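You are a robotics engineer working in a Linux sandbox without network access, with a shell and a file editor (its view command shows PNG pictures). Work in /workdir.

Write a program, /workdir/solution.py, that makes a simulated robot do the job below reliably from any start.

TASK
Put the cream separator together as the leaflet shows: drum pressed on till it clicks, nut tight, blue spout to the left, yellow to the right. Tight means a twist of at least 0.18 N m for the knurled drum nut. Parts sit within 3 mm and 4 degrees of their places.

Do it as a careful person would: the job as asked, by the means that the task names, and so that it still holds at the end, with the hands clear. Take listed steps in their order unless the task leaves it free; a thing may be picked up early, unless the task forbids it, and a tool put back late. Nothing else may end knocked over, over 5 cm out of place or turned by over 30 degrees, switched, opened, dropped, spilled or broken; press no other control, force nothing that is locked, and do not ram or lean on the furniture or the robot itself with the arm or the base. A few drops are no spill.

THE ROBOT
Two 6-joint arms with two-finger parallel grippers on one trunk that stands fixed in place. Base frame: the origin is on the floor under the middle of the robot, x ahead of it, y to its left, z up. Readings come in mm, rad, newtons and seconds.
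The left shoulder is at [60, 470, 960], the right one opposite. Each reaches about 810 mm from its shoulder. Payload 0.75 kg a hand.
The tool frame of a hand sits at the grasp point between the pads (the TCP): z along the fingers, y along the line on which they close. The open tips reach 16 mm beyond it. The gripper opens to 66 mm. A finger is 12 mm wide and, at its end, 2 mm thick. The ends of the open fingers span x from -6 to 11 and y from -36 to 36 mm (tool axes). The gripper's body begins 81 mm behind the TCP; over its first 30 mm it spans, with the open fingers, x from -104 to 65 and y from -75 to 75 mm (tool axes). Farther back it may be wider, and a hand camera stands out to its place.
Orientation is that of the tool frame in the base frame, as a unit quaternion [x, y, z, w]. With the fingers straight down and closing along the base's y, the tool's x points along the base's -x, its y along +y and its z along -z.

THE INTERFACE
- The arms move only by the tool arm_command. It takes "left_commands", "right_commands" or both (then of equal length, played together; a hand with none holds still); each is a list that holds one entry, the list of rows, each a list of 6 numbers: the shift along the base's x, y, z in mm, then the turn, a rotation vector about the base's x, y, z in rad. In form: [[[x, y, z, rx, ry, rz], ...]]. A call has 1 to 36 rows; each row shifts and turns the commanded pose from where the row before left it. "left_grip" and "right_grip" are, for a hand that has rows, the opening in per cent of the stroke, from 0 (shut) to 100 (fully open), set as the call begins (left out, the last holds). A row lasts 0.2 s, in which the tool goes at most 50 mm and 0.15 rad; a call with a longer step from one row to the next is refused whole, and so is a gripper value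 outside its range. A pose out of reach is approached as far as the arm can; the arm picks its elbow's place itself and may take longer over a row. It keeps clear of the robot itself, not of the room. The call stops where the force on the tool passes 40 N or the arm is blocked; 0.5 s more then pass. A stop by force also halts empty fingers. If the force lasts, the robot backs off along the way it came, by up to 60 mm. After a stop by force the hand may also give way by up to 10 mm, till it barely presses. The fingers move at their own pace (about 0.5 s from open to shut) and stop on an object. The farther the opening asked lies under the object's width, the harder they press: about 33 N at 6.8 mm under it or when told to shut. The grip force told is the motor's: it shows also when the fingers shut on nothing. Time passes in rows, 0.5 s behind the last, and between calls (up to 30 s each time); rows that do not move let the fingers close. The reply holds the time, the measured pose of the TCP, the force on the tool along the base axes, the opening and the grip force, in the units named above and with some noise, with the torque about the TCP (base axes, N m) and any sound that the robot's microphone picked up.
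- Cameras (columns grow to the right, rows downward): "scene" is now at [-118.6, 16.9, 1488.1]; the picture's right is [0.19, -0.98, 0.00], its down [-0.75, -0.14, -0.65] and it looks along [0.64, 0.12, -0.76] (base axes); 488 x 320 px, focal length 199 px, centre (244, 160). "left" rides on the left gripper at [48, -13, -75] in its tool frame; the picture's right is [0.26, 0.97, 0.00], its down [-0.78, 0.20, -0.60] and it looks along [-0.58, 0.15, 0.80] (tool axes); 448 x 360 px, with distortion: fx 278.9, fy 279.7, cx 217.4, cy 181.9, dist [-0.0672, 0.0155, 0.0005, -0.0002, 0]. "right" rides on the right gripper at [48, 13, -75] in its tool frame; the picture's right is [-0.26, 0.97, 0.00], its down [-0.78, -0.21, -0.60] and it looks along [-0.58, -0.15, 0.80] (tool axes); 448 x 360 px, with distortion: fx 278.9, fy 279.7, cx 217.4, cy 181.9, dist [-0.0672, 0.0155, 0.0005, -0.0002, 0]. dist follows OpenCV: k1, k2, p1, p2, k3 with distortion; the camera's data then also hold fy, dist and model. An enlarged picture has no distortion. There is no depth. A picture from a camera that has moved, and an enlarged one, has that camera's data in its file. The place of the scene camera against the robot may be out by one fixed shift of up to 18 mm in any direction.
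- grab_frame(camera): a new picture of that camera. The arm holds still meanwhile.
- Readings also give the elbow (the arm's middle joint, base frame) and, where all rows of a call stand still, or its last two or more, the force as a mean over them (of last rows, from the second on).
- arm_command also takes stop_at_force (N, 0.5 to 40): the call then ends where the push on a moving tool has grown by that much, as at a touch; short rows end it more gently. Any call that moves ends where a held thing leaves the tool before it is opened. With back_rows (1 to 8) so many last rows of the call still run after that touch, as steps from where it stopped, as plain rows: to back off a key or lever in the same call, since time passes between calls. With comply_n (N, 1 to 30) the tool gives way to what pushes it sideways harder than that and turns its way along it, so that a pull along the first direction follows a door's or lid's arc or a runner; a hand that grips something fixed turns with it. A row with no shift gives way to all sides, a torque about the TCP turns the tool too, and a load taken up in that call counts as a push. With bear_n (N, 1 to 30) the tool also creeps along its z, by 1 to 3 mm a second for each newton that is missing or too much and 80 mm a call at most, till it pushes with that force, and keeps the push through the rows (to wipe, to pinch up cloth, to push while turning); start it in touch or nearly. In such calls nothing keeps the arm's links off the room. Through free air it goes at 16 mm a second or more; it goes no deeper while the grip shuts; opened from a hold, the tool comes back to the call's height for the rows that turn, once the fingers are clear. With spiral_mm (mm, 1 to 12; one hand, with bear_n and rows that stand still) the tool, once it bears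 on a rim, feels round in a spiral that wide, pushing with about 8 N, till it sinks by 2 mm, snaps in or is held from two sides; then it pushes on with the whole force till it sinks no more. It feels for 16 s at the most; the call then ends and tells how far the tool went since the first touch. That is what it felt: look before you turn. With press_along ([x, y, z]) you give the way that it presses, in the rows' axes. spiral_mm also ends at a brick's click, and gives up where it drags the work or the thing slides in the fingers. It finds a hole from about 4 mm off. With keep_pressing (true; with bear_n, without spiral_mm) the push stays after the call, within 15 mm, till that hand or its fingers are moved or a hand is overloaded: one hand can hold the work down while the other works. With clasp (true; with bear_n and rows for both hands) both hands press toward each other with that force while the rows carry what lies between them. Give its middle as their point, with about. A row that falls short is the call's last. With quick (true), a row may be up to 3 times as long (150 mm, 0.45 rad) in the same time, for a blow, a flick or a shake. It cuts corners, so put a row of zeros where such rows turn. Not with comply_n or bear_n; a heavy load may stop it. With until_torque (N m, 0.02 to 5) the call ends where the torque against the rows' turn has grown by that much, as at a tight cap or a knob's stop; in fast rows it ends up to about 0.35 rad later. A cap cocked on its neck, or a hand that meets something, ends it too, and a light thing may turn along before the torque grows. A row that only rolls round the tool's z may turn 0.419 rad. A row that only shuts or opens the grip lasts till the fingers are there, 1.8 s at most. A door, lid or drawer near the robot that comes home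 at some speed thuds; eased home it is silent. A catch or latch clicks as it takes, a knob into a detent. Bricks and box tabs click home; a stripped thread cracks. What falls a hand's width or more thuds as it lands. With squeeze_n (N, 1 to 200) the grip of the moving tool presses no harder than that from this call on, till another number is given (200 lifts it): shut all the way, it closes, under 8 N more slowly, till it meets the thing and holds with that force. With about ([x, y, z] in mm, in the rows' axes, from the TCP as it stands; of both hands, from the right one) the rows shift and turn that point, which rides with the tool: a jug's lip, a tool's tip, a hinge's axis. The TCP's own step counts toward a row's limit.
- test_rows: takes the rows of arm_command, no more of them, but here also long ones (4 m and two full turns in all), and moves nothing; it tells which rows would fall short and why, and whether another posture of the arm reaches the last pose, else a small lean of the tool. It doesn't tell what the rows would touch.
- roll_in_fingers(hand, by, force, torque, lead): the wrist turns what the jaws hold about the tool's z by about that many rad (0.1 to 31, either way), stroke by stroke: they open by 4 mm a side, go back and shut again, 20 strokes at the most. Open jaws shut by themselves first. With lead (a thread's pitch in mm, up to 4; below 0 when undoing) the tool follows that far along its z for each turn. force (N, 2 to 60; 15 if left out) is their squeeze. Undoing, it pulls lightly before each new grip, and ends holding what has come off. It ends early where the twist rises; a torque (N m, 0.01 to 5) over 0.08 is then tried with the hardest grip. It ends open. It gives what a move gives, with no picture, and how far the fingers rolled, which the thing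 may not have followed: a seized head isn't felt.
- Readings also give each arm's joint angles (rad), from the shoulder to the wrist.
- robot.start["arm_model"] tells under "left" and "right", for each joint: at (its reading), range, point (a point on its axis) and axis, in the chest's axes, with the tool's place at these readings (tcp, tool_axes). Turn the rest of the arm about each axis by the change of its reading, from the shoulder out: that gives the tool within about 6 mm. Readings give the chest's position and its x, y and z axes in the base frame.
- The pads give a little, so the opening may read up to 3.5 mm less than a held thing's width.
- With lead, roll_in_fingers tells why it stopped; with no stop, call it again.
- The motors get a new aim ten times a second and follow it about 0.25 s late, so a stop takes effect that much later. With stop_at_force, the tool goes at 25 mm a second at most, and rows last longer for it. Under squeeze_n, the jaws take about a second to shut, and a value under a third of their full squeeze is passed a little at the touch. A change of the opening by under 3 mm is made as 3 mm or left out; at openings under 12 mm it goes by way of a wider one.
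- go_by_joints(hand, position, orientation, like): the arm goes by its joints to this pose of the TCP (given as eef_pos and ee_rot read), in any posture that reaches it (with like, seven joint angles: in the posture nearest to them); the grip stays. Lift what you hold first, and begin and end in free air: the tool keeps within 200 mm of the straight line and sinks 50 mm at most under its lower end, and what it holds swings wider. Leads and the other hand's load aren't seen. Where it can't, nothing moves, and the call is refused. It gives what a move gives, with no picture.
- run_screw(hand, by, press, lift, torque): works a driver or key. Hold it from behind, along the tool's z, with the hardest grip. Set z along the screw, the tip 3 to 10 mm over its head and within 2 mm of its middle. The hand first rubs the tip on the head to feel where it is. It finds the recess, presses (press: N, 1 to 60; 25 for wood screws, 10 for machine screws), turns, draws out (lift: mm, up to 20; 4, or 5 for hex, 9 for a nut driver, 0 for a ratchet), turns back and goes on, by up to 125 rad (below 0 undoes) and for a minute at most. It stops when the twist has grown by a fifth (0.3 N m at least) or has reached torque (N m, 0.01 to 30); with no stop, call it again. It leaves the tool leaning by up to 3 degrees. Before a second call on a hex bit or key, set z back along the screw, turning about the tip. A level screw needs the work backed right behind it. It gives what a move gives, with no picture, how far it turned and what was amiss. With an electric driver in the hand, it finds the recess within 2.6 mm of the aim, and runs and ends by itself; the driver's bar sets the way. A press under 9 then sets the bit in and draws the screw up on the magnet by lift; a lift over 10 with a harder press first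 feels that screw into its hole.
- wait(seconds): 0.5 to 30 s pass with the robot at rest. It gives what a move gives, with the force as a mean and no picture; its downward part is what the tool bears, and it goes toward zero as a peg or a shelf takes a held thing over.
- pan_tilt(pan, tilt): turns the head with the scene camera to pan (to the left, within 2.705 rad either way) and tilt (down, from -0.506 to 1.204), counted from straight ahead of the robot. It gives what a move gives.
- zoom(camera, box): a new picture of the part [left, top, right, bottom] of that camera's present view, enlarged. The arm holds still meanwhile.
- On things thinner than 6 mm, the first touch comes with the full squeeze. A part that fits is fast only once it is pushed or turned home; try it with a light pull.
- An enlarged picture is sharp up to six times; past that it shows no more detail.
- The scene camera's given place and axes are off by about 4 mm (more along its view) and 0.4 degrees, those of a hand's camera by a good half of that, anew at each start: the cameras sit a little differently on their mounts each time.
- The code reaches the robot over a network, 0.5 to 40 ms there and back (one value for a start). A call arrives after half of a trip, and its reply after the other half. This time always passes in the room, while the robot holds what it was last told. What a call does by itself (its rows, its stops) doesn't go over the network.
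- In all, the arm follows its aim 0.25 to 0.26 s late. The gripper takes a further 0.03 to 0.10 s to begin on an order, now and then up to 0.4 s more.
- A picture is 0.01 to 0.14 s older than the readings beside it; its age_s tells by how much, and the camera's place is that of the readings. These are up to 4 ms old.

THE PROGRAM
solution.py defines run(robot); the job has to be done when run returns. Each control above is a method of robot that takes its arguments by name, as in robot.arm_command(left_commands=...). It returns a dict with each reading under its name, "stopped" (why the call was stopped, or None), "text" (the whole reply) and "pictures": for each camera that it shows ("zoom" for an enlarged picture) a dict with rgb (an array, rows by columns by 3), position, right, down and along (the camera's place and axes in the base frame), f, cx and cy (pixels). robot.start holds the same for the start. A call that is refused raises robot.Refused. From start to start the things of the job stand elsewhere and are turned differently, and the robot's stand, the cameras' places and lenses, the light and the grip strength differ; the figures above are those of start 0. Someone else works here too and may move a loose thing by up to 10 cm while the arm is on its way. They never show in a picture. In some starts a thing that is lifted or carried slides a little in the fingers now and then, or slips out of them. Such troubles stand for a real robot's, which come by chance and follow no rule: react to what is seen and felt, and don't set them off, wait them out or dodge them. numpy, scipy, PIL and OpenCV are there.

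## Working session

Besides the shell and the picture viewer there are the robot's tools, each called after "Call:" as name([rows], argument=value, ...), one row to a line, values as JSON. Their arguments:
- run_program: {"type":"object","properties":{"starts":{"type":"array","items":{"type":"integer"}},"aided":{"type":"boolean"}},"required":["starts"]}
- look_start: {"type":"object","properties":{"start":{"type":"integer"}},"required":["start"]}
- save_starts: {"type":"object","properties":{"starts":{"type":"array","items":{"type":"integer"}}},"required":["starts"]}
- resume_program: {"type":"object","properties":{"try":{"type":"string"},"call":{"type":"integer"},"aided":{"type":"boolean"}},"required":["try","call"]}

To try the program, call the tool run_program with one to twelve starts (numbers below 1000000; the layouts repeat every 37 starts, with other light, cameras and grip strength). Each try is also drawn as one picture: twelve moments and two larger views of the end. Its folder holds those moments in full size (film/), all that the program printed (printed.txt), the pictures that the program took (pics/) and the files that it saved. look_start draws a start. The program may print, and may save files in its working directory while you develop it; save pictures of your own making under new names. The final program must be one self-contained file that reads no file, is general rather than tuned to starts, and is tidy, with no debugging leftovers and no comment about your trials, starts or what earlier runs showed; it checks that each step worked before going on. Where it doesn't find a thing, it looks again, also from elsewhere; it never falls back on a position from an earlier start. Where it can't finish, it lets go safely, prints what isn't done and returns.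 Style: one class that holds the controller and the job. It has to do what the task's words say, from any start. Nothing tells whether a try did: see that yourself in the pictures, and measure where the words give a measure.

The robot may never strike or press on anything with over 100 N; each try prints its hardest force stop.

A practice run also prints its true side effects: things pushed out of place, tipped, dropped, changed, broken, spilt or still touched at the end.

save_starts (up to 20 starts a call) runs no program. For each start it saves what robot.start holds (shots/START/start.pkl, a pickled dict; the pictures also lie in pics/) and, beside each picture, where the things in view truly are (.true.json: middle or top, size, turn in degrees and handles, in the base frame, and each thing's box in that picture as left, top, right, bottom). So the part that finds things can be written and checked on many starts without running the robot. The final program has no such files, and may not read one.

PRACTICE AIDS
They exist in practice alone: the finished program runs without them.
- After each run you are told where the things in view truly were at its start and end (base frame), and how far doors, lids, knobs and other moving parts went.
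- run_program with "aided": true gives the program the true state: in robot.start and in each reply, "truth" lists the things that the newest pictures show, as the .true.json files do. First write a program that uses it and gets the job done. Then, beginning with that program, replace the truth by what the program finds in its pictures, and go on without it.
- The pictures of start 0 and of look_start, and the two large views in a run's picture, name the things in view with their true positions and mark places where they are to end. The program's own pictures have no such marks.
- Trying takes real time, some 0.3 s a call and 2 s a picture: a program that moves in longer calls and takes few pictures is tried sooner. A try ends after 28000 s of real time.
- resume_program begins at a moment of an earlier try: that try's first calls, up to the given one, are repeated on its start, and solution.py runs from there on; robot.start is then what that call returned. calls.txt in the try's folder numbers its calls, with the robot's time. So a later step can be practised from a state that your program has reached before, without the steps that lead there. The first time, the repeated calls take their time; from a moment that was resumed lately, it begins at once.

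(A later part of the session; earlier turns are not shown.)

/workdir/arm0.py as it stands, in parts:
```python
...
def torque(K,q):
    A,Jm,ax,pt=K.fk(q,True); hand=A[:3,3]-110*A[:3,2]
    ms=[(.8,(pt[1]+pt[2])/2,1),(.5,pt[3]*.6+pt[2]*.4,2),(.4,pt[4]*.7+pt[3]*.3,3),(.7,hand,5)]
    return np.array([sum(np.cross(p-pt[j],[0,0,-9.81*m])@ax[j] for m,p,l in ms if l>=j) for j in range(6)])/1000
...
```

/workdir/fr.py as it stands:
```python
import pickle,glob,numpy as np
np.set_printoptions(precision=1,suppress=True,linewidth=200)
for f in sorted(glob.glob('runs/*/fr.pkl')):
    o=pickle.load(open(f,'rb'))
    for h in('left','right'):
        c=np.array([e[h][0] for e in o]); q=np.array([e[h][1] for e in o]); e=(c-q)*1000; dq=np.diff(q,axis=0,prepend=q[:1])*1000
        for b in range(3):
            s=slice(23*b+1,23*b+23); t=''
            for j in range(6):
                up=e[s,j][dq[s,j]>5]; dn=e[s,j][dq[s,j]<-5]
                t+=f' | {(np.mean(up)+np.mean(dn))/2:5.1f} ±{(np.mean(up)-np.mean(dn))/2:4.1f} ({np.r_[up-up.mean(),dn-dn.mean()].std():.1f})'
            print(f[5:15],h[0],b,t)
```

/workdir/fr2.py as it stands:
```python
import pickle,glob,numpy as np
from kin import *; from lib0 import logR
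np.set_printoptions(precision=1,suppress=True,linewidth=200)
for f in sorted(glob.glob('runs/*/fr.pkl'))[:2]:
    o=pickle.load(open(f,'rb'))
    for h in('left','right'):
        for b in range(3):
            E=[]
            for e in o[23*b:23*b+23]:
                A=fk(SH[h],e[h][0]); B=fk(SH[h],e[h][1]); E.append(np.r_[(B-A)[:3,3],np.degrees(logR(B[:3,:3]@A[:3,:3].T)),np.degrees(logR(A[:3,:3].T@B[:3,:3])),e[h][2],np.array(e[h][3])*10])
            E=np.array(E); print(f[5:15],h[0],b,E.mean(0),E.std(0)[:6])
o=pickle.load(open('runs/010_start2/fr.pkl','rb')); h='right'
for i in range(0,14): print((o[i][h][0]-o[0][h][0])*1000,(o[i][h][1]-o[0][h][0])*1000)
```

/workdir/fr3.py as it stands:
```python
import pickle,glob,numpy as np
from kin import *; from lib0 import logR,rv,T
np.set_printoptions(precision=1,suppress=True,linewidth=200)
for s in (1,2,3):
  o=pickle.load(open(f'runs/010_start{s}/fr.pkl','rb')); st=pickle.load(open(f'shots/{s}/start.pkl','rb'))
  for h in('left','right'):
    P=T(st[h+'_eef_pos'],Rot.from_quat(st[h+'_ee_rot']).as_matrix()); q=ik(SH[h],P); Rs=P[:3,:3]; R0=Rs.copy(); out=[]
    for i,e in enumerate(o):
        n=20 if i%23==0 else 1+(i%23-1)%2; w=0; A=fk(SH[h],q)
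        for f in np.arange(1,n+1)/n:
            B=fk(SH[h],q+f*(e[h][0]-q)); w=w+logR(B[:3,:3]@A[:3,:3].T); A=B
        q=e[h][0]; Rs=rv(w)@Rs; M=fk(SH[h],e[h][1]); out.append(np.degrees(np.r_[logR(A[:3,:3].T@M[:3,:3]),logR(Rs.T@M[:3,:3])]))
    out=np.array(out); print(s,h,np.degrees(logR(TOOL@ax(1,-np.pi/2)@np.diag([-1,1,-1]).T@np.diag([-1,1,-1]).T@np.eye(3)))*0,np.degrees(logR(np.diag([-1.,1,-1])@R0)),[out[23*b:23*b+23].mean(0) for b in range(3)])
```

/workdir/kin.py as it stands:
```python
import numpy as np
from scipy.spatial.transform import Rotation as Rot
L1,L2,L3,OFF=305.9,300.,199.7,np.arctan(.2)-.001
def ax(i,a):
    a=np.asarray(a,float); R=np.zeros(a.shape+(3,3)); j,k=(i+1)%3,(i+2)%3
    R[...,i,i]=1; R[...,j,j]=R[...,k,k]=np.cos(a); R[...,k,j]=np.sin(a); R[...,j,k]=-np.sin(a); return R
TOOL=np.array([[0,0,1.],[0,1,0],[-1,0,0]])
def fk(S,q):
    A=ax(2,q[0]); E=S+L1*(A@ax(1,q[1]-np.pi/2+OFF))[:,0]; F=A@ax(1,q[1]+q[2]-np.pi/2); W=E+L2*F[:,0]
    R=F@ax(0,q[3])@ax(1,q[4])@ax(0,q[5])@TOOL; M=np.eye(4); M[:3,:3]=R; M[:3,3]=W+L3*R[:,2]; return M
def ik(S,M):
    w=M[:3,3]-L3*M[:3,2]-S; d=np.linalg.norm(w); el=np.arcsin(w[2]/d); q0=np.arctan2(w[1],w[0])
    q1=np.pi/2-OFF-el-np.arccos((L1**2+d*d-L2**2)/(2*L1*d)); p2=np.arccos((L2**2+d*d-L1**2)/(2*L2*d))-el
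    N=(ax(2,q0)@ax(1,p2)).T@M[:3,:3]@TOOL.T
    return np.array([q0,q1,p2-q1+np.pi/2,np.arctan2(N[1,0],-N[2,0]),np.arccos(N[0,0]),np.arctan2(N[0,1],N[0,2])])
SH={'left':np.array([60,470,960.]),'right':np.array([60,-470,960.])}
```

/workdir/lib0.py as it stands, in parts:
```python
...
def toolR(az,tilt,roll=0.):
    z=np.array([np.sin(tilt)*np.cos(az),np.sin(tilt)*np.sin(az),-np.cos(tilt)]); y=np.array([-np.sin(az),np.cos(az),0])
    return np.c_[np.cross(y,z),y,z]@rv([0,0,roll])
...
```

```bash
mkdir -p /workdir/src /workdir/old; cd /workdir; mv arm0.py arm1.py carve.py fr.py fr2.py fr3.py tab.py hull.npy cams0.pkl old/ 2>/dev/null
cat > src/a_head.py <<'E'
"""Puts the cream separator together, guided by the head camera and both hand cameras.

Lengths are in mm, angles in rad, poses are 4 x 4 matrices. One filter holds everything that is
uncertain (camera errors, arm errors, the poses of the parts) and is fed by matching the outlines
of the parts' shapes against the edges in the pictures.
"""
import itertools
from types import SimpleNamespace as Record

import cv2
import numpy as np
from numpy.linalg import inv, norm
from scipy.spatial import ConvexHull, cKDTree
from scipy.spatial.transform import Rotation

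PI = np.pi
UP = np.array([0.0, 0.0, 1.0])


# ---------------------------------------------------------------- poses

def frame(shift=(0, 0, 0), turn=(0, 0, 0)):
    pose = np.eye(4)
    pose[:3, :3] = cv2.Rodrigues(np.array(turn, float))[0]
    pose[:3, 3] = shift
    return pose


def twist(step):
    return frame(step[:3], step[3:])


def untwist(pose):
    return np.r_[pose[:3, 3], Rotation.from_matrix(pose[:3, :3]).as_rotvec()]


def about(axis, angle):
    """Turns about a coordinate axis, for one angle or an array of them."""
    i, j = (axis + 1) % 3, (axis + 2) % 3
    pose = np.zeros(np.shape(angle) + (4, 4))
    pose[..., axis, axis] = pose[..., 3, 3] = 1
    pose[..., i, i] = pose[..., j, j] = np.cos(angle)
    pose[..., j, i] = np.sin(angle)
    pose[..., i, j] = -np.sin(angle)
    return pose


def moved(pose, points):
    return points @ pose[:3, :3].T + pose[:3, 3]


def raised(pose, height):
    return frame(height * UP) @ pose


def unit(vectors):
    return vectors / (norm(vectors, axis=-1, keepdims=True) + 1e-12)


def lean(pose):
    return np.arccos(np.clip(pose[2, 2], -1, 1))


def tool_pointing(heading, tilt):
    """The tool turned to a heading and tilted outward from straight down, closing level."""
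    return about(2, heading) @ about(1, PI - tilt)


# ---------------------------------------------------------------- the arms

SHOULDERS = {"left": (60, 470, 960), "right": (60, -470, 960)}
OTHER = {"left": "right", "right": "left"}
SIDE = {"left": 1, "right": -1}
UPPER_ARM, FOREARM, WRIST_TO_TCP, ELBOW_BEND = 305.9, 300.0, 199.7, 0.1964
FLANGE = frame((WRIST_TO_TCP, 0, 0), (0, PI / 2, 0))
JOINT_AXES = (2, 1, 1, 0, 1, 2)
JOINT_LOW = np.array([-2.0, -1.5, 0.53, -2.6, 0.22, -2.7])
JOINT_HIGH = np.array([2.0, 1.15, 2.8, 2.6, 2.1, 2.7])
JOINT_GIVE = np.array([2.8, 2.8, 2.8, 12, 10, 10]) / 1000      # rad per N m
JOINT_PLAY = np.array([4.3, 4, 7, 2.5, 2, 4.5]) / 1000         # rad that friction holds back
STROKE = 66.0


def link_frames(q):
    """The frames of the six links in the shoulder's axes; the last is the tool's."""
    waist = about(2, q[0])
    upper = waist @ about(1, q[1] + ELBOW_BEND - PI / 2)
    fore = upper @ frame((UPPER_ARM, 0, 0), (0, q[2] - ELBOW_BEND, 0))
    roll = fore @ frame((FOREARM, 0, 0), (q[3], 0, 0))
    pitch = roll @ about(1, q[4])
    return [waist, upper, fore, roll, pitch, pitch @ about(0, q[5]) @ FLANGE]


def joint_angles(tool):
    """Joint angles for tool poses in the shoulder's axes; out of reach gives a straight elbow."""
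    wrist = tool[..., :3, 3] - WRIST_TO_TCP * tool[..., :3, 2]
    span = norm(wrist, axis=-1)
    rise = np.arcsin(wrist[..., 2] / span)
    waist = np.arctan2(wrist[..., 1], wrist[..., 0])
    inner, outer = (np.arccos(np.clip((a * a + span ** 2 - b * b) / (2 * a * span), -1, 1))
                    for a, b in ((UPPER_ARM, FOREARM), (FOREARM, UPPER_ARM)))
    rest = about(1, rise - outer) @ about(2, -waist) @ tool @ inv(FLANGE)
    return np.stack([waist, PI / 2 - ELBOW_BEND - rise - inner, inner + outer + ELBOW_BEND,
                     np.arctan2(rest[..., 1, 0], -rest[..., 2, 0]),
                     np.arccos(np.clip(rest[..., 0, 0], -1, 1)),
                     np.arctan2(rest[..., 0, 1], rest[..., 0, 2])], -1)


def joint_torques(links, point, force, first=6):
    """What a force (N) at a point does to the first so many joints, in N m."""
    axes = np.array([link[:3, k] for link, k in zip(links, JOINT_AXES)])
    arms = point - np.array([link[:3, 3] for link in links])
    return (np.cross(arms, force) * axes).sum(1) * (np.arange(6) < first) / 1000


def weight_torques(links):
    masses = ((0.8, 1, (153, 0, 0)), (0.9, 2, (180, 0, 0)), (0.7, 5, (-8, 0, -115)))
    return sum(joint_torques(links, moved(links[k], np.array(centre)), -9.81 * mass * UP, k + 1)
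               for mass, k, centre in masses)


def within_range(q):
    return ((q > JOINT_LOW) & (q < JOINT_HIGH)).all(-1)


def strain(q):
    """How awkward postures are; infinite beyond the joints' ranges."""
    cost = ((np.maximum(0, 0.95 - q[..., 2]) / 0.3) ** 2 + (np.maximum(0, 0.6 - q[..., 4]) / 0.3) ** 2
            + 0.5 * q[..., 3] ** 2 + 0.15 * q[..., 5] ** 2)
    return np.where(within_range(q), cost, np.inf)


E
cat > src/b_shapes.py <<'E'
# ---------------------------------------------------------------- shapes

def thinned(points, step):
    return points[np.unique(np.round(points / step).astype(int), axis=0, return_index=True)[1]]


def lathe(profile, place=np.eye(4)):
    """A body of revolution from (radius, height, whether the crease there shows as an edge)."""
    profile = np.array(profile, float)
    corners, rings = profile[:, :2], []
    for a, b in zip(corners, corners[1:]):
        for r, z in np.linspace(a, b, int(norm(b - a) / 1.5) + 2):
            angles = np.linspace(0, 2 * PI, int(r * 4.2) + 2)
            rings.append(np.c_[r * np.cos(angles), r * np.sin(angles), np.full(len(angles), z)])
    middle = (corners[:, 1].min() + corners[:, 1].max()) / 2
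    return Record(profile=corners, creases=np.flatnonzero(profile[:, 2]), planes=None, place=place,
                  skin=moved(place, np.vstack(rings)), centre=middle * UP,
                  size=norm(corners - (0, middle), axis=1).max())


def block(*sections, step=1.5):
    """The convex body around rectangles, each (z, x from, x to, y from, y to)."""
    corners = np.array([(x, y, s[0]) for s in sections for x in s[1:3] for y in s[3:5]], float)
    hull, skin = ConvexHull(corners), []
    for triangle in corners[hull.simplices]:
        n = int(norm(triangle - triangle[[1, 2, 0]], axis=1).max() / step) + 1
        i, j = np.triu_indices(n + 1)
        skin.append(np.c_[i, j - i, n - j] / n @ triangle)
    centre = corners.mean(0)
    return Record(corners=corners, planes=np.unique(hull.equations.round(5), axis=0), place=np.eye(4),
                  skin=thinned(np.vstack(skin), step), centre=centre,
                  size=norm(corners - centre, axis=1).max())


def box(x, y, z, step=1.5):
    return block((z[0], *x, *y), (z[1], *x, *y), step=step)


def tube(length):
    return lathe([(0, 0, 0), (9.6, 0, 0), (9.6, length, 1), (0, length, 0)],
                 frame((0, -60.5, 17), (PI / 2, 0, 0)))


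TABLE, BOARD_THICKNESS = 750.0, 8.0
BOARD_HALF = np.array([165.0, 400.0])
SHAPES = {
    "board": [box((-165, 165), (-400, 400), (-BOARD_THICKNESS, 0))],
    "holder": [lathe([(6.5, 0, 0), (16, 0, 1), (16, 20, 1), (6.5, 20, 1), (6.5, 0, 0)])],
    "motor": [lathe([(0, 0, 0), (74, 0, 0), (76, 8, 1), (75, 29, 0), (69, 70, 0), (65, 95, 0),
                     (60, 100, 1), (60, 118, 1), (56.8, 118, 1), (56.8, 100, 0), (11.7, 100, 0),
                     (11.7, 106, 1), (4.8, 106, 0), (4.8, 123, 0), (4, 124, 1), (0, 124, 0)])],
    "drum": [lathe([(0, 0, 0), (29, 0, 1), (29, 11.3, 1), (24, 11.3, 0), (11, 34, 1), (6.9, 34, 0),
                    (6.9, 55.7, 1), (5.2, 55.7, 0), (5.2, 69, 1), (0, 69, 0)])],
    "cone": [lathe([(24, 0, 0), (26, 0, 1), (13.7, 20, 0), (10.8, 20, 0), (10.8, 34, 1), (7.3, 34, 1),
                    (7.3, 18, 0), (24, 0, 0)])],
    "cover": [lathe([(27, 0, 0), (29, 0, 1), (29, 7.6, 1), (17.3, 28.2, 1), (17.3, 43, 0), (16.4, 44, 1),
                     (7.3, 44, 1), (7.3, 28, 0), (27, 0, 0)])],
    "nut": [lathe([(5.8, 0, 0), (14.4, 0, 1), (14.4, 10.9, 0), (13.8, 12, 1), (5.8, 12, 1), (5.8, 0, 0)])],
    "blue spout": [lathe([(31, 0, 0), (54.5, 0, 0), (54.5, 6.5, 0), (60, 6.5, 1), (60, 32, 1), (56.8, 32, 1),
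                          (56.8, 9.5, 0), (34, 9.5, 0), (34, 25, 1), (31, 25, 1), (31, 0, 1)]), tube(80.5)],
    "yellow spout": [lathe([(21.5, 6, 0), (54.5, 0, 0), (54.5, 6.5, 0), (60, 6.5, 1), (60, 32, 1), (56.8, 32, 1),
                            (56.8, 9.5, 0), (24.9, 9.5, 0), (24.9, 22.4, 1), (21.5, 22.4, 1), (21.5, 6, 1)]),
                     tube(65.5)],
    "chamber": [lathe([(0, 0, 0), (54.5, 0, 0), (54.5, 6.5, 0), (60, 6.5, 1), (60, 42, 1), (56.8, 42, 1),
                       (56.8, 11, 0), (26.5, 11, 0), (26.5, 21.8, 1), (24, 21.8, 1), (24, 11, 0), (0, 11, 0)])],
    "float": [lathe([(0, 0, 0), (21.5, 0, 1), (21.5, 16, 1), (19.5, 18, 1), (4, 18, 0), (4, 23, 1), (0, 23, 0)])],
    "bowl": [lathe([(0, 0, 0), (54, 0, 1), (54, 5.6, 0), (58, 5.6, 0), (92, 42.5, 1), (92, 84, 1), (88.2, 84, 1),
                    (88.2, 45, 1), (57, 10.5, 1), (11, 10.5, 0), (11, 28, 1), (7.3, 28, 1), (7.3, 10, 0),
                    (0, 10, 0)])],
    "stopper": [lathe([(0, 0, 0), (5.3, 0, 1), (5.3, 14, 0), (10, 14, 1), (10, 17, 1), (4.4, 17, 0), (4.4, 86, 0),
                       (0, 86, 0)]), box((-22, 22), (-6, 6), (86, 104))],
}

# The hand in tool axes. A finger's pad lies at y = 0.
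FINGER = block((16, -1, 8, 0, 2), (0, -6, 11, 0, 8), (-20, -15, 16, 0, 17), (-50, -35, 26, 0, 27),
               (-78, -30, 32, 0, 29), step=3)
PALM = [block((-100, -20, 15, -76, 76), (-76, -20, 15, -76, 76), step=6),
        box((-38, 33), (-35, 35), (-100, -76), 6), box((-40, 18), (-28, 28), (-140, -100), 6),
        box((-112, -40), (-25, 25), (-140, -93), 6), box((-35, 35), (-35, 35), (-215, -140), 8)]
CAMERA_CASE = {"left": box((33, 65), (-24, -3), (-93, -73), 5), "right": box((33, 65), (3, 24), (-93, -73), 5)}
CAMERA_MOUNT = {"left": ((48, -13, -75), (-0.58, 0.15, 0.8)), "right": ((48, 13, -75), (-0.58, -0.15, 0.8))}
ARM_LINK = box((-40, 320), (-40, 40), (-40, 40), 12)


def outline(body, eye, step):
    """Points on a body's creases and silhouette seen from eye, with tangents and surface normals."""
    if body.planes is not None:
        parts = []
        for a, b in itertools.combinations(body.corners, 2):
            if np.count_nonzero(a - b) == 1:
                n = int(np.clip(norm(b - a) / step, 1, 120))
                points = a + np.outer((np.arange(n) + 0.5) / n, b - a)
                normal = unit(np.sign((a + b) / 2 - body.centre))
                parts.append(np.c_[points, np.tile(np.r_[unit(b - a), normal], (n, 1))])
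        return np.split(np.vstack(parts), 3, axis=1)
    corners = body.profile
    along = unit(np.diff(corners, axis=0))
    outward = along[:, ::-1] * (1, -1)
    at_corner = unit(np.r_[outward[:1], outward] + np.r_[outward, outward[-1:]])
    bearing, rows = np.arctan2(eye[1], eye[0]), [np.zeros((0, 8))]
    for i in body.creases:
        n = int(np.clip(2 * PI * corners[i, 0] / step, 8, 100))
        rows.append(np.c_[bearing + (np.arange(n) + 0.5) * 2 * PI / n,
                          np.tile([*corners[i], 0, 0, *at_corner[i], 1], (n, 1))])
    for a, b, direction, normal in zip(corners, corners[1:], along, outward):
        if b[1] - a[1] > 2:
            grazing = (a[0] + direction[0] / direction[1] * (eye[2] - a[1])) / (norm(eye[:2]) + 1e-6)
            if abs(grazing) < 0.98:
                n = int(np.clip(norm(b - a) / step, 1, 25))
                places = a + np.outer((np.arange(n) + 0.5) / n, b - a)
                rows += [np.c_[np.full(n, bearing + side * np.arccos(grazing)), places,
                               np.tile([*direction, *normal, 0], (n, 1))] for side in (1, -1)]
    rows = np.vstack(rows)
    c, s = np.cos(rows[:, 0]), np.sin(rows[:, 0])
    points, tangents, normals = (np.c_[rows[:, k] * c, rows[:, k] * s, rows[:, k + 1]] for k in (1, 3, 5))
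    return points, tangents + rows[:, 7:] * np.c_[-s, c, 0 * c], normals


def hides(body, points, eye, margin):
    """Which points a body hides from the eye; all in the body's axes."""
    rays = eye - points
    share = np.clip(((body.centre - points) * rays).sum(1) / (rays ** 2).sum(1), 0, 1)
    near = norm(points + share[:, None] * rays - body.centre, axis=1) < body.size + margin
    if not near.any():
        return near
    p, d = points[near], rays[near]
    if body.planes is not None:
        rate = d @ body.planes[:, :3].T + 1e-9
        t = (margin - p @ body.planes[:, :3].T - body.planes[:, 3]) / rate
        near[near] = np.where(rate < 0, t, 0).max(1).clip(0) < np.where(rate > 0, t, 1).min(1).clip(None, 1)
        return near
    (r0, z0), (dr, dz) = body.profile[:-1].T, np.diff(body.profile, axis=0).T
    dz = np.where(abs(dz) < 1e-3, 1e-3, dz)
    radius, growth = r0 + dr / dz * (p[:, 2:] - z0), dr / dz * d[:, 2:]
    a = (d[:, :2] ** 2).sum(1)[:, None] - growth ** 2 + 1e-12
    b = (p[:, :2] * d[:, :2]).sum(1)[:, None] - radius * growth
    square = b * b - a * ((p[:, :2] ** 2).sum(1)[:, None] - radius ** 2)
    t = (np.multiply.outer((1, -1), np.sqrt(abs(square))) - b) / a
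    part = (p[:, 2:] + t * d[:, 2:] - z0) / dz
    near[near] = ((square > 0) & (t > 0) & (t < 1) & (part >= 0) & (part <= 1)).any((0, 2))
    return near


E
cat > collect.py <<'E'
import sys; sys.path.insert(0,'/workdir')
exec(open('/workdir/src/a_head.py').read()+open('/workdir/src/b_shapes.py').read())
import pickle
def run(robot):
    log=[]; now=[robot.start]
    truth=robot.start['truth']
    rd=lambda h:frame(now[0][h+'_eef_pos'],Rotation.from_quat(now[0][h+'_ee_rot']).as_rotvec())
    qm=lambda h:joint_angles(inv(frame(SHOULDERS[h]))@rd(h))
    fk=lambda h,q:frame(SHOULDERS[h])@link_frames(q)[5]
    G=JOINT_GIVE*[0,1,1,1,1,0]
    aim={h:fk(h,qm(h)-G*weight_torques(link_frames(qm(h)))) for h in SHOULDERS}
    def call(name,**kw):
        r=getattr(robot,name)(**kw)
        if 'left_eef_pos' in r: now[0]=r
        if r['stopped'] or 'reach' in r['text']: print(r['text'][:300])
        log.append(dict(name=name,kw=kw,r=r,now={k:v for k,v in now[0].items() if k!='pictures'},aim=dict(aim))); return r
    def go(Q):
        n=int(max(np.abs(Q[h]-qm(h)).sum()/.12 for h in Q))+3; rows={h:[] for h in Q}; q0={h:qm(h) for h in Q}
        for f0 in range(0,n,30):
            rows={h:[] for h in Q}
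            for f in (np.arange(f0,min(n,f0+30))+1)/n:
                for h in Q:
                    q=q0[h]+f*(Q[h]-q0[h]); P=fk(h,q-G*weight_torques(link_frames(q)))
                    rows[h].append(list(np.r_[(P-aim[h])[:3,3],untwist(P@inv(aim[h]))[3:]])); aim[h]=P
            call('arm_command',quick=True,**{h+'_commands':[rows[h]+[[0]*6]] for h in Q})
    park={h:np.array([.25*SIDE[h],-.55,1.95,0,1.6,0]) for h in SIDE}
    go(park); call('pan_tilt',pan=0,tilt=.87); s=call('grab_frame',camera='scene')['pictures']['scene']
    for top in (70,150):
        for left in (61,183,305): call('zoom',camera='scene',box=[left,top,left+122,top+80])
    M=[t for t in log[-7]['r']['truth'] if t['name']=='separator motor'][0]['centre']; M=np.array([M[0],M[1],840.])
    for h in SIDE:
        az=np.arctan2(M[1]-SHOULDERS[h][1],M[0]-60)
        for daz,el,D,roll in((0,50,380,0),(35,32,330,30),(-35,28,330,-30)):
            R=tool_pointing(az+np.radians(daz),np.radians(90-el-36))@about(2,np.radians(roll)); p,a=map(np.array,CAMERA_MOUNT[h])
            P=frame(M-R[:3,:3]@(p+D*unit(a)))@R; q=joint_angles(inv(frame(SHOULDERS[h]))@P)
            if not within_range(q): print('range',h,daz,q.round(2)); continue
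            go({h:q}); call('grab_frame',camera=h)
        if h=='left': go({h:park[h]})
    pickle.dump(log,open('log.pkl','wb'))
E
python - <<'E'
import time; t=time.time()
exec(open('/workdir/collect.py').read()); print(time.time()-t)
import kin,fr4
q=np.array([.3,.2,1.2,.4,.9,-.5]); print(abs(kin.fk(np.zeros(3),q)-link_frames(q)[5]).max(), joint_angles(link_frames(q)[5])-q, weight_torques(link_frames(q))-fr4.torque(np.zeros(3),q))
import lib0; print(abs(lib0.toolR(.3,.4)-tool_pointing(.3,.4)[:3,:3]).max()); print(link_frames([.25,-.55,1.95,0,1.6,0])[5].round(2), len(FINGER.skin),[len(b.skin) for b in PALM],len(ARM_LINK.skin))
E
cp collect.py solution.py
```

```text
1.2946903705596924
0.001196960991933338 [ 0. -0.  0.  0. -0. -0.] [ 0.  0.  0. -0. -0. -0.]
0.0
[[ -1.   -0.2   0.1 211.1]
 [ -0.2   1.    0.   53.9]
 [ -0.1   0.   -1.  140.3]
 [  0.    0.    0.    1. ]] 1587 [568, 482, 442, 487, 418] 794
```

Call:
run_program(starts=[1,7,9,14,17,20,25,28,31,33,35,36], aided=true)

```text
start 1: the program crashed; ended at 10 s after 10 calls; force stops 0; side effects: none; picture: runs/013_start1/film.png
truly, at the start (base frame, mm): dividing cone middle [350.0, -162.0, 775.0], turned -90.0 degrees; drum cover middle [371.0, -281.0, 780.0], turned -5.0 degrees; skim milk spout middle [555.0, -365.0, 774.0], turned 0.0 degrees; cream spout middle [351.0, -446.0, 774.0], turned -38.0 degrees; float chamber middle [370.0, 47.0, 779.0], turned -90.0 degrees; milk float middle [348.0, 199.0, 769.0], turned -57.0 degrees; separator bowl middle [627.0, 154.0, 800.0], turned 161.0 degrees; milk stopper middle [502.0, -28.0, 774.0], turned 36.0 degrees; separator drum middle [350.0, -75.0, 792.0], turned -90.0 degrees; knurled drum nut middle [440.0, -250.0,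 764.0], turned -90.0 degrees; separator motor middle [515.0, -125.0, 820.0], turned -90.0 degrees; dairy board middle [465.0, -125.0, 764.0], turned -90.0 degrees
truly, at the end (base frame, mm): dividing cone middle [350.0, -162.0, 775.0], turned -90.0 degrees; drum cover middle [371.0, -281.0, 780.0], turned -5.0 degrees; skim milk spout middle [555.0, -365.0, 774.0], turned 0.0 degrees; cream spout middle [351.0, -446.0, 774.0], turned -38.0 degrees; float chamber middle [370.0, 47.0, 779.0], turned -90.0 degrees; milk float middle [348.0, 199.0, 769.0], turned -57.0 degrees; separator bowl middle [627.0, 154.0, 800.0], turned 161.0 degrees; milk stopper middle [502.0, -28.0, 774.0], turned 36.0 degrees; separator drum middle [350.0, -75.0, 792.0], turned -90.0 degrees; knurled drum nut middle [440.0, -250.0, 764.0], turned -90.0 degrees; scrap tray middle [435.0, 545.0, 764.0], turned -90.0 degrees; brass thumb nut middle [340.0, 680.0, 758.0], turned -90.0 degrees; roller guard middle [340.0, 768.0, 754.0], turned -90.0 degrees
Traceback (most recent call last):
  File "solution.py", line 30, in run
    M=[t for t in log[-7]['r']['truth'] if t['name']=='separator motor'][0]['centre']; M=np.array([M[0],M[1],840.])
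      ~~~~~~~~~~~~~~~~~~~~~~~~~~~~~~~~~~~~~~~~~~~~~~~~~~~~~~~~~~~~~~~~~~^^^
IndexError: list index out of range

start 7: the program crashed; ended at 9 s after 10 calls; force stops 0; side effects: none; picture: runs/013_start7/film.png
truly, at the start (base frame, mm): dividing cone middle [392.0, -173.0, 775.0], turned 88.0 degrees; drum cover middle [400.0, -248.0, 780.0], turned -90.0 degrees; skim milk spout middle [605.0, -365.0, 774.0], turned 0.0 degrees; cream spout middle [409.0, -394.0, 774.0], turned 102.0 degrees; float chamber middle [410.0, 72.0, 779.0], turned 85.0 degrees; milk float middle [441.0, 245.0, 769.0], turned 87.0 degrees; separator bowl middle [580.0, 173.0, 800.0], turned -90.0 degrees; milk stopper middle [597.0, -11.0, 810.0], turned -38.0 degrees; separator drum middle [339.0, -73.0, 791.0], turned 113.0 degrees; knurled drum nut middle [490.0, -250.0, 764.0], turned -90.0 degrees; separator motor middle [565.0, -125.0, 820.0], turned -90.0 degrees; dairy board middle [515.0, -125.0, 764.0], turned -90.0 degrees
truly, at the end (base frame, mm): dividing cone middle [392.0, -173.0, 775.0], turned 88.0 degrees; drum cover middle [400.0, -248.0, 780.0], turned -90.0 degrees; skim milk spout middle [605.0, -365.0, 774.0], turned 0.0 degrees; cream spout middle [409.0, -394.0, 774.0], turned 102.0 degrees; float chamber middle [410.0, 72.0, 779.0], turned 85.0 degrees; milk float middle [441.0, 245.0, 769.0], turned 87.0 degrees; separator bowl middle [580.0, 173.0, 800.0], turned -90.0 degrees; milk stopper middle [597.0, -11.0, 810.0], turned -38.0 degrees; separator drum middle [339.0, -73.0, 791.0], turned 113.0 degrees; knurled drum nut middle [490.0, -250.0, 764.0], turned -90.0 degrees; brass thumb nut middle [390.0, 680.0, 758.0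], turned -90.0 degrees; scrap tray middle [485.0, 545.0, 764.0], turned -90.0 degrees; roller guard middle [390.0, 768.0, 754.0], turned -90.0 degrees
Traceback (most recent call last):
  File "solution.py", line 30, in run
    M=[t for t in log[-7]['r']['truth'] if t['name']=='separator motor'][0]['centre']; M=np.array([M[0],M[1],840.])
      ~~~~~~~~~~~~~~~~~~~~~~~~~~~~~~~~~~~~~~~~~~~~~~~~~~~~~~~~~~~~~~~~~~^^^
IndexError: list index out of range

start 9: the program crashed; ended at 9 s after 10 calls; force stops 0; side effects: none; picture: runs/013_start9/film.png
truly, at the start (base frame, mm): dividing cone middle [284.0, -60.0, 772.0], turned -18.0 degrees; drum cover middle [381.0, -154.0, 780.0], turned -106.0 degrees; skim milk spout middle [553.0, -310.0, 774.0], turned -1.0 degrees; cream spout middle [365.0, -312.0, 774.0], turned 179.0 degrees; float chamber middle [370.0, 147.0, 779.0], turned -90.0 degrees; milk float middle [290.0, 296.0, 767.0], turned -52.0 degrees; separator bowl middle [530.0, 273.0, 800.0], turned -90.0 degrees; milk stopper middle [578.0, 142.0, 810.0], turned -56.0 degrees; separator drum middle [350.0, 25.0, 792.0], turned -90.0 degrees; knurled drum nut middle [447.0, -138.0, 764.0], turned 100.0 degrees; separator motor middle [515.0, -25.0, 820.0], turned -90.0 degrees; dairy board middle [465.0, -25.0, 764.0], turned -90.0 degrees
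truly, at the end (base frame, mm): dividing cone middle [284.0, -60.0, 772.0], turned -18.0 degrees; drum cover middle [381.0, -154.0, 780.0], turned -106.0 degrees; skim milk spout middle [553.0, -310.0, 774.0], turned -1.0 degrees; cream spout middle [365.0, -312.0, 774.0], turned 179.0 degrees; float chamber middle [370.0, 147.0, 779.0], turned -90.0 degrees; milk float middle [290.0, 296.0, 767.0], turned -52.0 degrees; separator bowl middle [530.0, 273.0, 800.0], turned -90.0 degrees; milk stopper middle [578.0, 142.0, 810.0], turned -56.0 degrees; separator drum middle [350.0, 25.0, 792.0], turned -90.0 degrees; knurled drum nut middle [447.0, -138.0, 764.0], turned 100.0 degrees; scrap tray middle [435.0, 645.0, 764.0], turned -90.0 degrees; brass thumb nut middle [340.0, 780.0, 758.0], turned -90.0 degrees
Traceback (most recent call last):
  File "solution.py", line 30, in run
    M=[t for t in log[-7]['r']['truth'] if t['name']=='separator motor'][0]['centre']; M=np.array([M[0],M[1],840.])
      ~~~~~~~~~~~~~~~~~~~~~~~~~~~~~~~~~~~~~~~~~~~~~~~~~~~~~~~~~~~~~~~~~~^^^
IndexError: list index out of range

start 14: the program crashed; ended at 9 s after 10 calls; force stops 0; side effects: none; picture: runs/013_start14/film.png
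truly, at the start (base frame, mm): dividing cone middle [350.0, -62.0, 775.0], turned -90.0 degrees; drum cover middle [332.0, -148.0, 780.0], turned -21.0 degrees; skim milk spout middle [555.0, -265.0, 774.0], turned 0.0 degrees; cream spout middle [387.0, -323.0, 774.0], turned -27.0 degrees; float chamber middle [370.0, 147.0, 779.0], turned -90.0 degrees; milk float middle [385.0, 289.0, 769.0], turned 160.0 degrees; separator bowl middle [637.0, 217.0, 799.0], turned -140.0 degrees; milk stopper middle [652.0, 38.0, 802.0], turned -167.0 degrees; separator drum middle [317.0, 15.0, 792.0], turned -176.0 degrees; knurled drum nut middle [412.0, -179.0, 764.0], turned -74.0 degrees; separator motor middle [515.0, -25.0, 820.0], turned -90.0 degrees; dairy board middle [465.0, -25.0, 764.0], turned -90.0 degrees
truly, at the end (base frame, mm): dividing cone middle [350.0, -62.0, 775.0], turned -90.0 degrees; drum cover middle [332.0, -148.0, 780.0], turned -21.0 degrees; skim milk spout middle [555.0, -265.0, 774.0], turned 0.0 degrees; cream spout middle [387.0, -323.0, 774.0], turned -27.0 degrees; float chamber middle [370.0, 147.0, 779.0], turned -90.0 degrees; milk float middle [385.0, 289.0, 769.0], turned 160.0 degrees; separator bowl middle [637.0, 217.0, 799.0], turned -140.0 degrees; milk stopper middle [652.0, 38.0, 802.0], turned -167.0 degrees; separator drum middle [317.0, 15.0, 792.0], turned -176.0 degrees; knurled drum nut middle [412.0, -179.0, 764.0], turned -74.0 degrees; scrap tray middle [435.0, 645.0, 764.0], turned -90.0 degrees; brass thumb nut middle [340.0, 780.0, 758.0], turned -90.0 degrees
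Traceback (most recent call last):
  File "solution.py", line 30, in run
    M=[t for t in log[-7]['r']['truth'] if t['name']=='separator motor'][0]['centre']; M=np.array([M[0],M[1],840.])
      ~~~~~~~~~~~~~~~~~~~~~~~~~~~~~~~~~~~~~~~~~~~~~~~~~~~~~~~~~~~~~~~~~~^^^
IndexError: list index out of range

start 17: the program crashed; ended at 12 s after 10 calls; force stops 0; side effects: none; picture: runs/013_start17/film.png
truly, at the start (base frame, mm): dividing cone middle [350.0, 38.0, 775.0], turned -90.0 degrees; drum cover middle [350.0, -48.0, 780.0], turned -90.0 degrees; skim milk spout middle [555.0, -165.0, 774.0], turned 0.0 degrees; cream spout middle [362.0, -193.0, 774.0], turned -65.0 degrees; float chamber middle [361.0, 299.0, 779.0], turned -164.0 degrees; milk float middle [351.0, 415.0, 769.0], turned 95.0 degrees; separator bowl middle [625.0, 361.0, 800.0], turned -90.0 degrees; milk stopper middle [704.0, 273.0, 759.0], turned -68.0 degrees; separator drum middle [312.0, 134.0, 792.0], turned -84.0 degrees; knurled drum nut middle [454.0, -36.0, 764.0], turned -112.0 degrees; separator motor middle [515.0, 75.0, 820.0], turned -90.0 degrees; dairy board middle [465.0, 75.0, 764.0], turned -90.0 degrees
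truly, at the end (base frame, mm): dividing cone middle [350.0, 38.0, 775.0], turned -90.0 degrees; drum cover middle [350.0, -48.0, 780.0], turned -90.0 degrees; skim milk spout middle [555.0, -165.0, 774.0], turned 0.0 degrees; cream spout middle [362.0, -193.0, 774.0], turned -65.0 degrees; float chamber middle [361.0, 299.0, 779.0], turned -164.0 degrees; milk float middle [351.0, 415.0, 769.0], turned 95.0 degrees; separator bowl middle [625.0, 361.0, 800.0], turned -90.0 degrees; milk stopper middle [704.0, 273.0, 759.0], turned -68.0 degrees; separator drum middle [312.0, 134.0, 792.0], turned -84.0 degrees; knurled drum nut middle [454.0, -36.0, 764.0], turned -112.0 degrees; scrap tray middle [435.0, 745.0, 764.0], turned -90.0 degrees
Traceback (most recent call last):
  File "solution.py", line 30, in run
    M=[t for t in log[-7]['r']['truth'] if t['name']=='separator motor'][0]['centre']; M=np.array([M[0],M[1],840.])
      ~~~~~~~~~~~~~~~~~~~~~~~~~~~~~~~~~~~~~~~~~~~~~~~~~~~~~~~~~~~~~~~~~~^^^
IndexError: list index out of range

start 20: the program crashed; ended at 10 s after 10 calls; force stops 0; side effects: none; picture: runs/013_start20/film.png
truly, at the start (base frame, mm): dividing cone middle [388.0, -87.0, 773.0], turned -153.0 degrees; drum cover middle [457.0, -187.0, 780.0], turned 80.0 degrees; skim milk spout middle [655.0, -265.0, 774.0], turned 0.0 degrees; cream spout middle [424.0, -334.0, 774.0], turned 7.0 degrees; float chamber middle [470.0, 147.0, 779.0], turned -90.0 degrees; milk float middle [426.0, 321.0, 769.0], turned -22.0 degrees; separator bowl middle [630.0, 273.0, 800.0], turned -90.0 degrees; milk stopper middle [628.0, 158.0, 810.0], turned -179.0 degrees; separator drum middle [457.0, 36.0, 792.0], turned 20.0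 degrees; knurled drum nut middle [560.0, -217.0, 764.0], turned -24.0 degrees; separator motor middle [615.0, -25.0, 820.0], turned -90.0 degrees; dairy board middle [565.0, -25.0, 764.0], turned -90.0 degrees
truly, at the end (base frame, mm): dividing cone middle [388.0, -87.0, 773.0], turned -153.0 degrees; drum cover middle [457.0, -187.0, 780.0], turned 80.0 degrees; skim milk spout middle [655.0, -265.0, 774.0], turned 0.0 degrees; cream spout middle [424.0, -334.0, 774.0], turned 7.0 degrees; float chamber middle [470.0, 147.0, 779.0], turned -90.0 degrees; milk float middle [426.0, 321.0, 769.0], turned -22.0 degrees; separator bowl middle [630.0, 273.0, 800.0], turned -90.0 degrees; milk stopper middle [628.0, 158.0, 810.0], turned -179.0 degrees; separator drum middle [457.0, 36.0, 792.0], turned 20.0 degrees; knurled drum nut middle [560.0, -217.0, 764.0], turned -24.0 degrees; scrap tray middle [535.0, 645.0, 764.0], turned -90.0 degrees
Traceback (most recent call last):
  File "solution.py", line 30, in run
    M=[t for t in log[-7]['r']['truth'] if t['name']=='separator motor'][0]['centre']; M=np.array([M[0],M[1],840.])
      ~~~~~~~~~~~~~~~~~~~~~~~~~~~~~~~~~~~~~~~~~~~~~~~~~~~~~~~~~~~~~~~~~~^^^
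IndexError: list index out of range

start 25: the program crashed; ended at 10 s after 10 calls; force stops 0; side effects: none; picture: runs/013_start25/film.png
truly, at the start (base frame, mm): dividing cone middle [350.0, -162.0, 775.0], turned -90.0 degrees; drum cover middle [350.0, -248.0, 780.0], turned -90.0 degrees; skim milk spout middle [555.0, -365.0, 774.0], turned 0.0 degrees; cream spout middle [351.0, -416.0, 774.0], turned -20.0 degrees; float chamber middle [370.0, 47.0, 779.0], turned -90.0 degrees; milk float middle [321.0, 171.0, 769.0], turned 133.0 degrees; separator bowl middle [530.0, 173.0, 800.0], turned -90.0 degrees; milk stopper middle [483.0, 43.0, 767.0], turned -94.0 degrees; separator drum middle [350.0, -75.0, 792.0], turned -90.0 degrees; knurled drum nut middle [440.0, -250.0, 764.0], turned -90.0 degrees; separator motor middle [515.0, -125.0, 820.0], turned -90.0 degrees; dairy board middle [465.0, -125.0, 764.0], turned -90.0 degrees
truly, at the end (base frame, mm): dividing cone middle [350.0, -162.0, 775.0], turned -90.0 degrees; drum cover middle [350.0, -248.0, 780.0], turned -90.0 degrees; skim milk spout middle [555.0, -365.0, 774.0], turned 0.0 degrees; cream spout middle [351.0, -416.0, 774.0], turned -20.0 degrees; float chamber middle [370.0, 47.0, 779.0], turned -90.0 degrees; milk float middle [321.0, 171.0, 769.0], turned 133.0 degrees; separator bowl middle [530.0, 173.0, 800.0], turned -90.0 degrees; milk stopper middle [483.0, 43.0, 767.0], turned -94.0 degrees; separator drum middle [350.0, -75.0, 792.0], turned -90.0 degrees; knurled drum nut middle [440.0, -250.0, 764.0], turned -90.0 degrees; scrap tray middle [435.0, 545.0, 764.0], turned -90.0 degrees; brass thumb nut middle [340.0, 680.0, 758.0],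 turned -90.0 degrees; roller guard middle [340.0, 768.0, 754.0], turned -90.0 degrees
Traceback (most recent call last):
  File "solution.py", line 30, in run
    M=[t for t in log[-7]['r']['truth'] if t['name']=='separator motor'][0]['centre']; M=np.array([M[0],M[1],840.])
      ~~~~~~~~~~~~~~~~~~~~~~~~~~~~~~~~~~~~~~~~~~~~~~~~~~~~~~~~~~~~~~~~~~^^^
IndexError: list index out of range

start 28: the program crashed; ended at 9 s after 10 calls; force stops 0; side effects: none; picture: runs/013_start28/film.png
truly, at the start (base frame, mm): dividing cone middle [338.0, -110.0, 773.0], turned -69.0 degrees; drum cover middle [358.0, -202.0, 780.0], turned 74.0 degrees; skim milk spout middle [605.0, -315.0, 774.0], turned 0.0 degrees; cream spout middle [440.0, -362.0, 774.0], turned -180.0 degrees; float chamber middle [388.0, 95.0, 779.0], turned -1.0 degrees; milk float middle [366.0, 269.0, 769.0], turned -23.0 degrees; separator bowl middle [580.0, 223.0, 800.0], turned -90.0 degrees; milk stopper middle [578.0, 61.0, 810.0], turned -135.0 degrees; separator drum middle [400.0, -25.0, 792.0], turned -90.0 degrees; knurled drum nut middle [490.0, -227.0, 764.0], turned -24.0 degrees; separator motor middle [565.0, -75.0, 820.0], turned -90.0 degrees; dairy board middle [515.0, -75.0, 764.0], turned -90.0 degrees
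truly, at the end (base frame, mm): dividing cone middle [338.0, -110.0, 773.0], turned -69.0 degrees; drum cover middle [358.0, -202.0, 780.0], turned 74.0 degrees; skim milk spout middle [605.0, -315.0, 774.0], turned 0.0 degrees; cream spout middle [440.0, -362.0, 774.0], turned -180.0 degrees; float chamber middle [388.0, 95.0, 779.0], turned -1.0 degrees; milk float middle [366.0, 269.0, 769.0], turned -23.0 degrees; separator bowl middle [580.0, 223.0, 800.0], turned -90.0 degrees; milk stopper middle [578.0, 61.0, 810.0], turned -135.0 degrees; separator drum middle [400.0, -25.0, 792.0], turned -90.0 degrees; knurled drum nut middle [490.0, -227.0, 764.0], turned -24.0 degrees; scrap tray middle [485.0, 595.0, 764.0], turned -90.0 degrees; brass thumb nut middle [390.0, 730.0, 758.0], turned -90.0 degrees
Traceback (most recent call last):
  File "solution.py", line 30, in run
    M=[t for t in log[-7]['r']['truth'] if t['name']=='separator motor'][0]['centre']; M=np.array([M[0],M[1],840.])
      ~~~~~~~~~~~~~~~~~~~~~~~~~~~~~~~~~~~~~~~~~~~~~~~~~~~~~~~~~~~~~~~~~~^^^
IndexError: list index out of range

start 31: the program crashed; ended at 9 s after 10 calls; force stops 0; side effects: none; picture: runs/013_start31/film.png
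truly, at the start (base frame, mm): dividing cone middle [302.0, -73.0, 775.0], turned 95.0 degrees; drum cover middle [306.0, -155.0, 780.0], turned 146.0 degrees; skim milk spout middle [555.0, -265.0, 774.0], turned 0.0 degrees; cream spout middle [373.0, -337.0, 774.0], turned -140.0 degrees; float chamber middle [385.0, 149.0, 779.0], turned 10.0 degrees; milk float middle [289.0, 313.0, 767.0], turned -79.0 degrees; separator bowl middle [601.0, 294.0, 800.0], turned -103.0 degrees; milk stopper middle [643.0, -84.0, 802.0], turned 25.0 degrees; separator drum middle [337.0, 32.0, 792.0], turned 167.0 degrees; knurled drum nut middle [452.0, -174.0, 764.0], turned -137.0 degrees; separator motor middle [515.0, -25.0, 820.0], turned -90.0 degrees; dairy board middle [465.0, -25.0, 764.0], turned -90.0 degrees
truly, at the end (base frame, mm): dividing cone middle [302.0, -73.0, 775.0], turned 95.0 degrees; drum cover middle [306.0, -155.0, 780.0], turned 146.0 degrees; skim milk spout middle [555.0, -265.0, 774.0], turned 0.0 degrees; cream spout middle [373.0, -337.0, 774.0], turned -140.0 degrees; float chamber middle [385.0, 149.0, 779.0], turned 10.0 degrees; milk float middle [289.0, 313.0, 767.0], turned -79.0 degrees; separator bowl middle [601.0, 294.0, 800.0], turned -103.0 degrees; milk stopper middle [643.0, -84.0, 802.0], turned 25.0 degrees; separator drum middle [337.0, 32.0, 792.0], turned 167.0 degrees; knurled drum nut middle [452.0, -174.0, 764.0], turned -137.0 degrees; scrap tray middle [435.0, 645.0, 764.0], turned -90.0 degrees; brass thumb nut middle [340.0, 780.0, 758.0], turned -90.0 degrees
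Traceback (most recent call last):
  File "solution.py", line 30, in run
    M=[t for t in log[-7]['r']['truth'] if t['name']=='separator motor'][0]['centre']; M=np.array([M[0],M[1],840.])
      ~~~~~~~~~~~~~~~~~~~~~~~~~~~~~~~~~~~~~~~~~~~~~~~~~~~~~~~~~~~~~~~~~~^^^
IndexError: list index out of range

start 33: the program crashed; ended at 10 s after 10 calls; force stops 0; side effects: none; picture: runs/013_start33/film.png
truly, at the start (base frame, mm): dividing cone middle [344.0, -100.0, 774.0], turned 112.0 degrees; drum cover middle [468.0, -207.0, 780.0], turned -31.0 degrees; skim milk spout middle [605.0, -315.0, 774.0], turned 0.0 degrees; cream spout middle [440.0, -362.0, 774.0], turned -180.0 degrees; float chamber middle [374.0, 153.0, 779.0], turned 15.0 degrees; milk float middle [422.0, 288.0, 769.0], turned -79.0 degrees; separator bowl middle [580.0, 223.0, 800.0], turned -90.0 degrees; milk stopper middle [689.0, 53.0, 802.0], turned 56.0 degrees; separator drum middle [363.0, -13.0, 792.0], turned -143.0 degrees; knurled drum nut middle [549.0, -183.0, 764.0], turned -72.0 degrees; separator motor middle [565.0, -75.0, 820.0], turned -90.0 degrees; dairy board middle [515.0, -75.0, 764.0], turned -90.0 degrees
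truly, at the end (base frame, mm): dividing cone middle [344.0, -100.0, 774.0], turned 112.0 degrees; drum cover middle [468.0, -207.0, 780.0], turned -31.0 degrees; skim milk spout middle [605.0, -315.0, 774.0], turned 0.0 degrees; cream spout middle [440.0, -362.0, 774.0], turned -180.0 degrees; float chamber middle [374.0, 153.0, 779.0], turned 15.0 degrees; milk float middle [422.0, 288.0, 769.0], turned -79.0 degrees; separator bowl middle [580.0, 223.0, 800.0], turned -90.0 degrees; milk stopper middle [689.0, 53.0, 802.0], turned 56.0 degrees; separator drum middle [363.0, -13.0, 792.0], turned -143.0 degrees; scrap tray middle [485.0, 595.0, 764.0], turned -90.0 degrees; brass thumb nut middle [390.0, 730.0, 758.0], turned -90.0 degrees
Traceback (most recent call last):
  File "solution.py", line 30, in run
    M=[t for t in log[-7]['r']['truth'] if t['name']=='separator motor'][0]['centre']; M=np.array([M[0],M[1],840.])
      ~~~~~~~~~~~~~~~~~~~~~~~~~~~~~~~~~~~~~~~~~~~~~~~~~~~~~~~~~~~~~~~~~~^^^
IndexError: list index out of range

start 35: the program crashed; ended at 10 s after 10 calls; force stops 0; side effects: none; picture: runs/013_start35/film.png
truly, at the start (base frame, mm): dividing cone middle [350.0, -112.0, 775.0], turned -90.0 degrees; drum cover middle [290.0, -196.0, 778.0], turned 13.0 degrees; skim milk spout middle [555.0, -315.0, 774.0], turned 0.0 degrees; cream spout middle [363.0, -378.0, 774.0], turned -30.0 degrees; float chamber middle [370.0, 97.0, 779.0], turned -90.0 degrees; milk float middle [339.0, 279.0, 769.0], turned -131.0 degrees; separator bowl middle [530.0, 223.0, 800.0], turned -90.0 degrees; milk stopper middle [637.0, -83.0, 802.0], turned -89.0 degrees; separator drum middle [350.0, -25.0, 792.0], turned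 -90.0 degrees; knurled drum nut middle [387.0, -222.0, 764.0], turned 169.0 degrees; separator motor middle [515.0, -75.0, 820.0], turned -90.0 degrees; dairy board middle [465.0, -75.0, 764.0], turned -90.0 degrees
truly, at the end (base frame, mm): dividing cone middle [350.0, -112.0, 775.0], turned -90.0 degrees; drum cover middle [290.0, -196.0, 778.0], turned 13.0 degrees; skim milk spout middle [555.0, -315.0, 774.0], turned 0.0 degrees; cream spout middle [363.0, -378.0, 774.0], turned -30.0 degrees; float chamber middle [370.0, 97.0, 779.0], turned -90.0 degrees; milk float middle [339.0, 279.0, 769.0], turned -131.0 degrees; separator bowl middle [530.0, 223.0, 800.0], turned -90.0 degrees; milk stopper middle [637.0, -83.0, 802.0], turned -89.0 degrees; separator drum middle [350.0, -25.0, 792.0], turned -90.0 degrees; knurled drum nut middle [387.0, -222.0, 764.0], turned 169.0 degrees; scrap tray middle [435.0, 595.0, 764.0], turned -90.0 degrees; brass thumb nut middle [340.0, 730.0, 758.0], turned -90.0 degrees
Traceback (most recent call last):
  File "solution.py", line 30, in run
    M=[t for t in log[-7]['r']['truth'] if t['name']=='separator motor'][0]['centre']; M=np.array([M[0],M[1],840.])
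      ~~~~~~~~~~~~~~~~~~~~~~~~~~~~~~~~~~~~~~~~~~~~~~~~~~~~~~~~~~~~~~~~~~^^^
IndexError: list index out of range

start 36: the program crashed; ended at 10 s after 10 calls; force stops 0; side effects: none; picture: runs/013_start36/film.png
truly, at the start (base frame, mm): dividing cone middle [323.0, -52.0, 775.0], turned -106.0 degrees; drum cover middle [293.0, -155.0, 779.0], turned 12.0 degrees; skim milk spout middle [555.0, -265.0, 774.0], turned 0.0 degrees; cream spout middle [390.0, -312.0, 774.0], turned -180.0 degrees; float chamber middle [370.0, 147.0, 779.0], turned -90.0 degrees; milk float middle [372.0, 370.0, 769.0], turned 84.0 degrees; separator bowl middle [530.0, 273.0, 800.0], turned -90.0 degrees; milk stopper middle [645.0, 140.0, 802.0], turned 133.0 degrees; separator drum middle [350.0, 25.0, 792.0], turned -90.0 degrees; knurled drum nut middle [427.0, -183.0, 764.0], turned -54.0 degrees; separator motor middle [515.0, -25.0, 820.0], turned -90.0 degrees; dairy board middle [465.0, -25.0, 764.0], turned -90.0 degrees
truly, at the end (base frame, mm): dividing cone middle [323.0, -52.0, 775.0], turned -106.0 degrees; drum cover middle [293.0, -155.0, 779.0], turned 12.0 degrees; skim milk spout middle [555.0, -265.0, 774.0], turned 0.0 degrees; cream spout middle [390.0, -312.0, 774.0], turned -180.0 degrees; float chamber middle [370.0, 147.0, 779.0], turned -90.0 degrees; milk float middle [372.0, 370.0, 769.0], turned 84.0 degrees; separator bowl middle [530.0, 273.0, 800.0], turned -90.0 degrees; milk stopper middle [645.0, 140.0, 802.0], turned 133.0 degrees; separator drum middle [350.0, 25.0, 792.0], turned -90.0 degrees; knurled drum nut middle [427.0, -183.0, 764.0], turned -54.0 degrees; scrap tray middle [435.0, 645.0, 764.0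], turned -90.0 degrees; brass thumb nut middle [340.0, 780.0, 758.0], turned -90.0 degrees
Traceback (most recent call last):
  File "solution.py", line 30, in run
    M=[t for t in log[-7]['r']['truth'] if t['name']=='separator motor'][0]['centre']; M=np.array([M[0],M[1],840.])
      ~~~~~~~~~~~~~~~~~~~~~~~~~~~~~~~~~~~~~~~~~~~~~~~~~~~~~~~~~~~~~~~~~~^^^
IndexError: list index out of range
```

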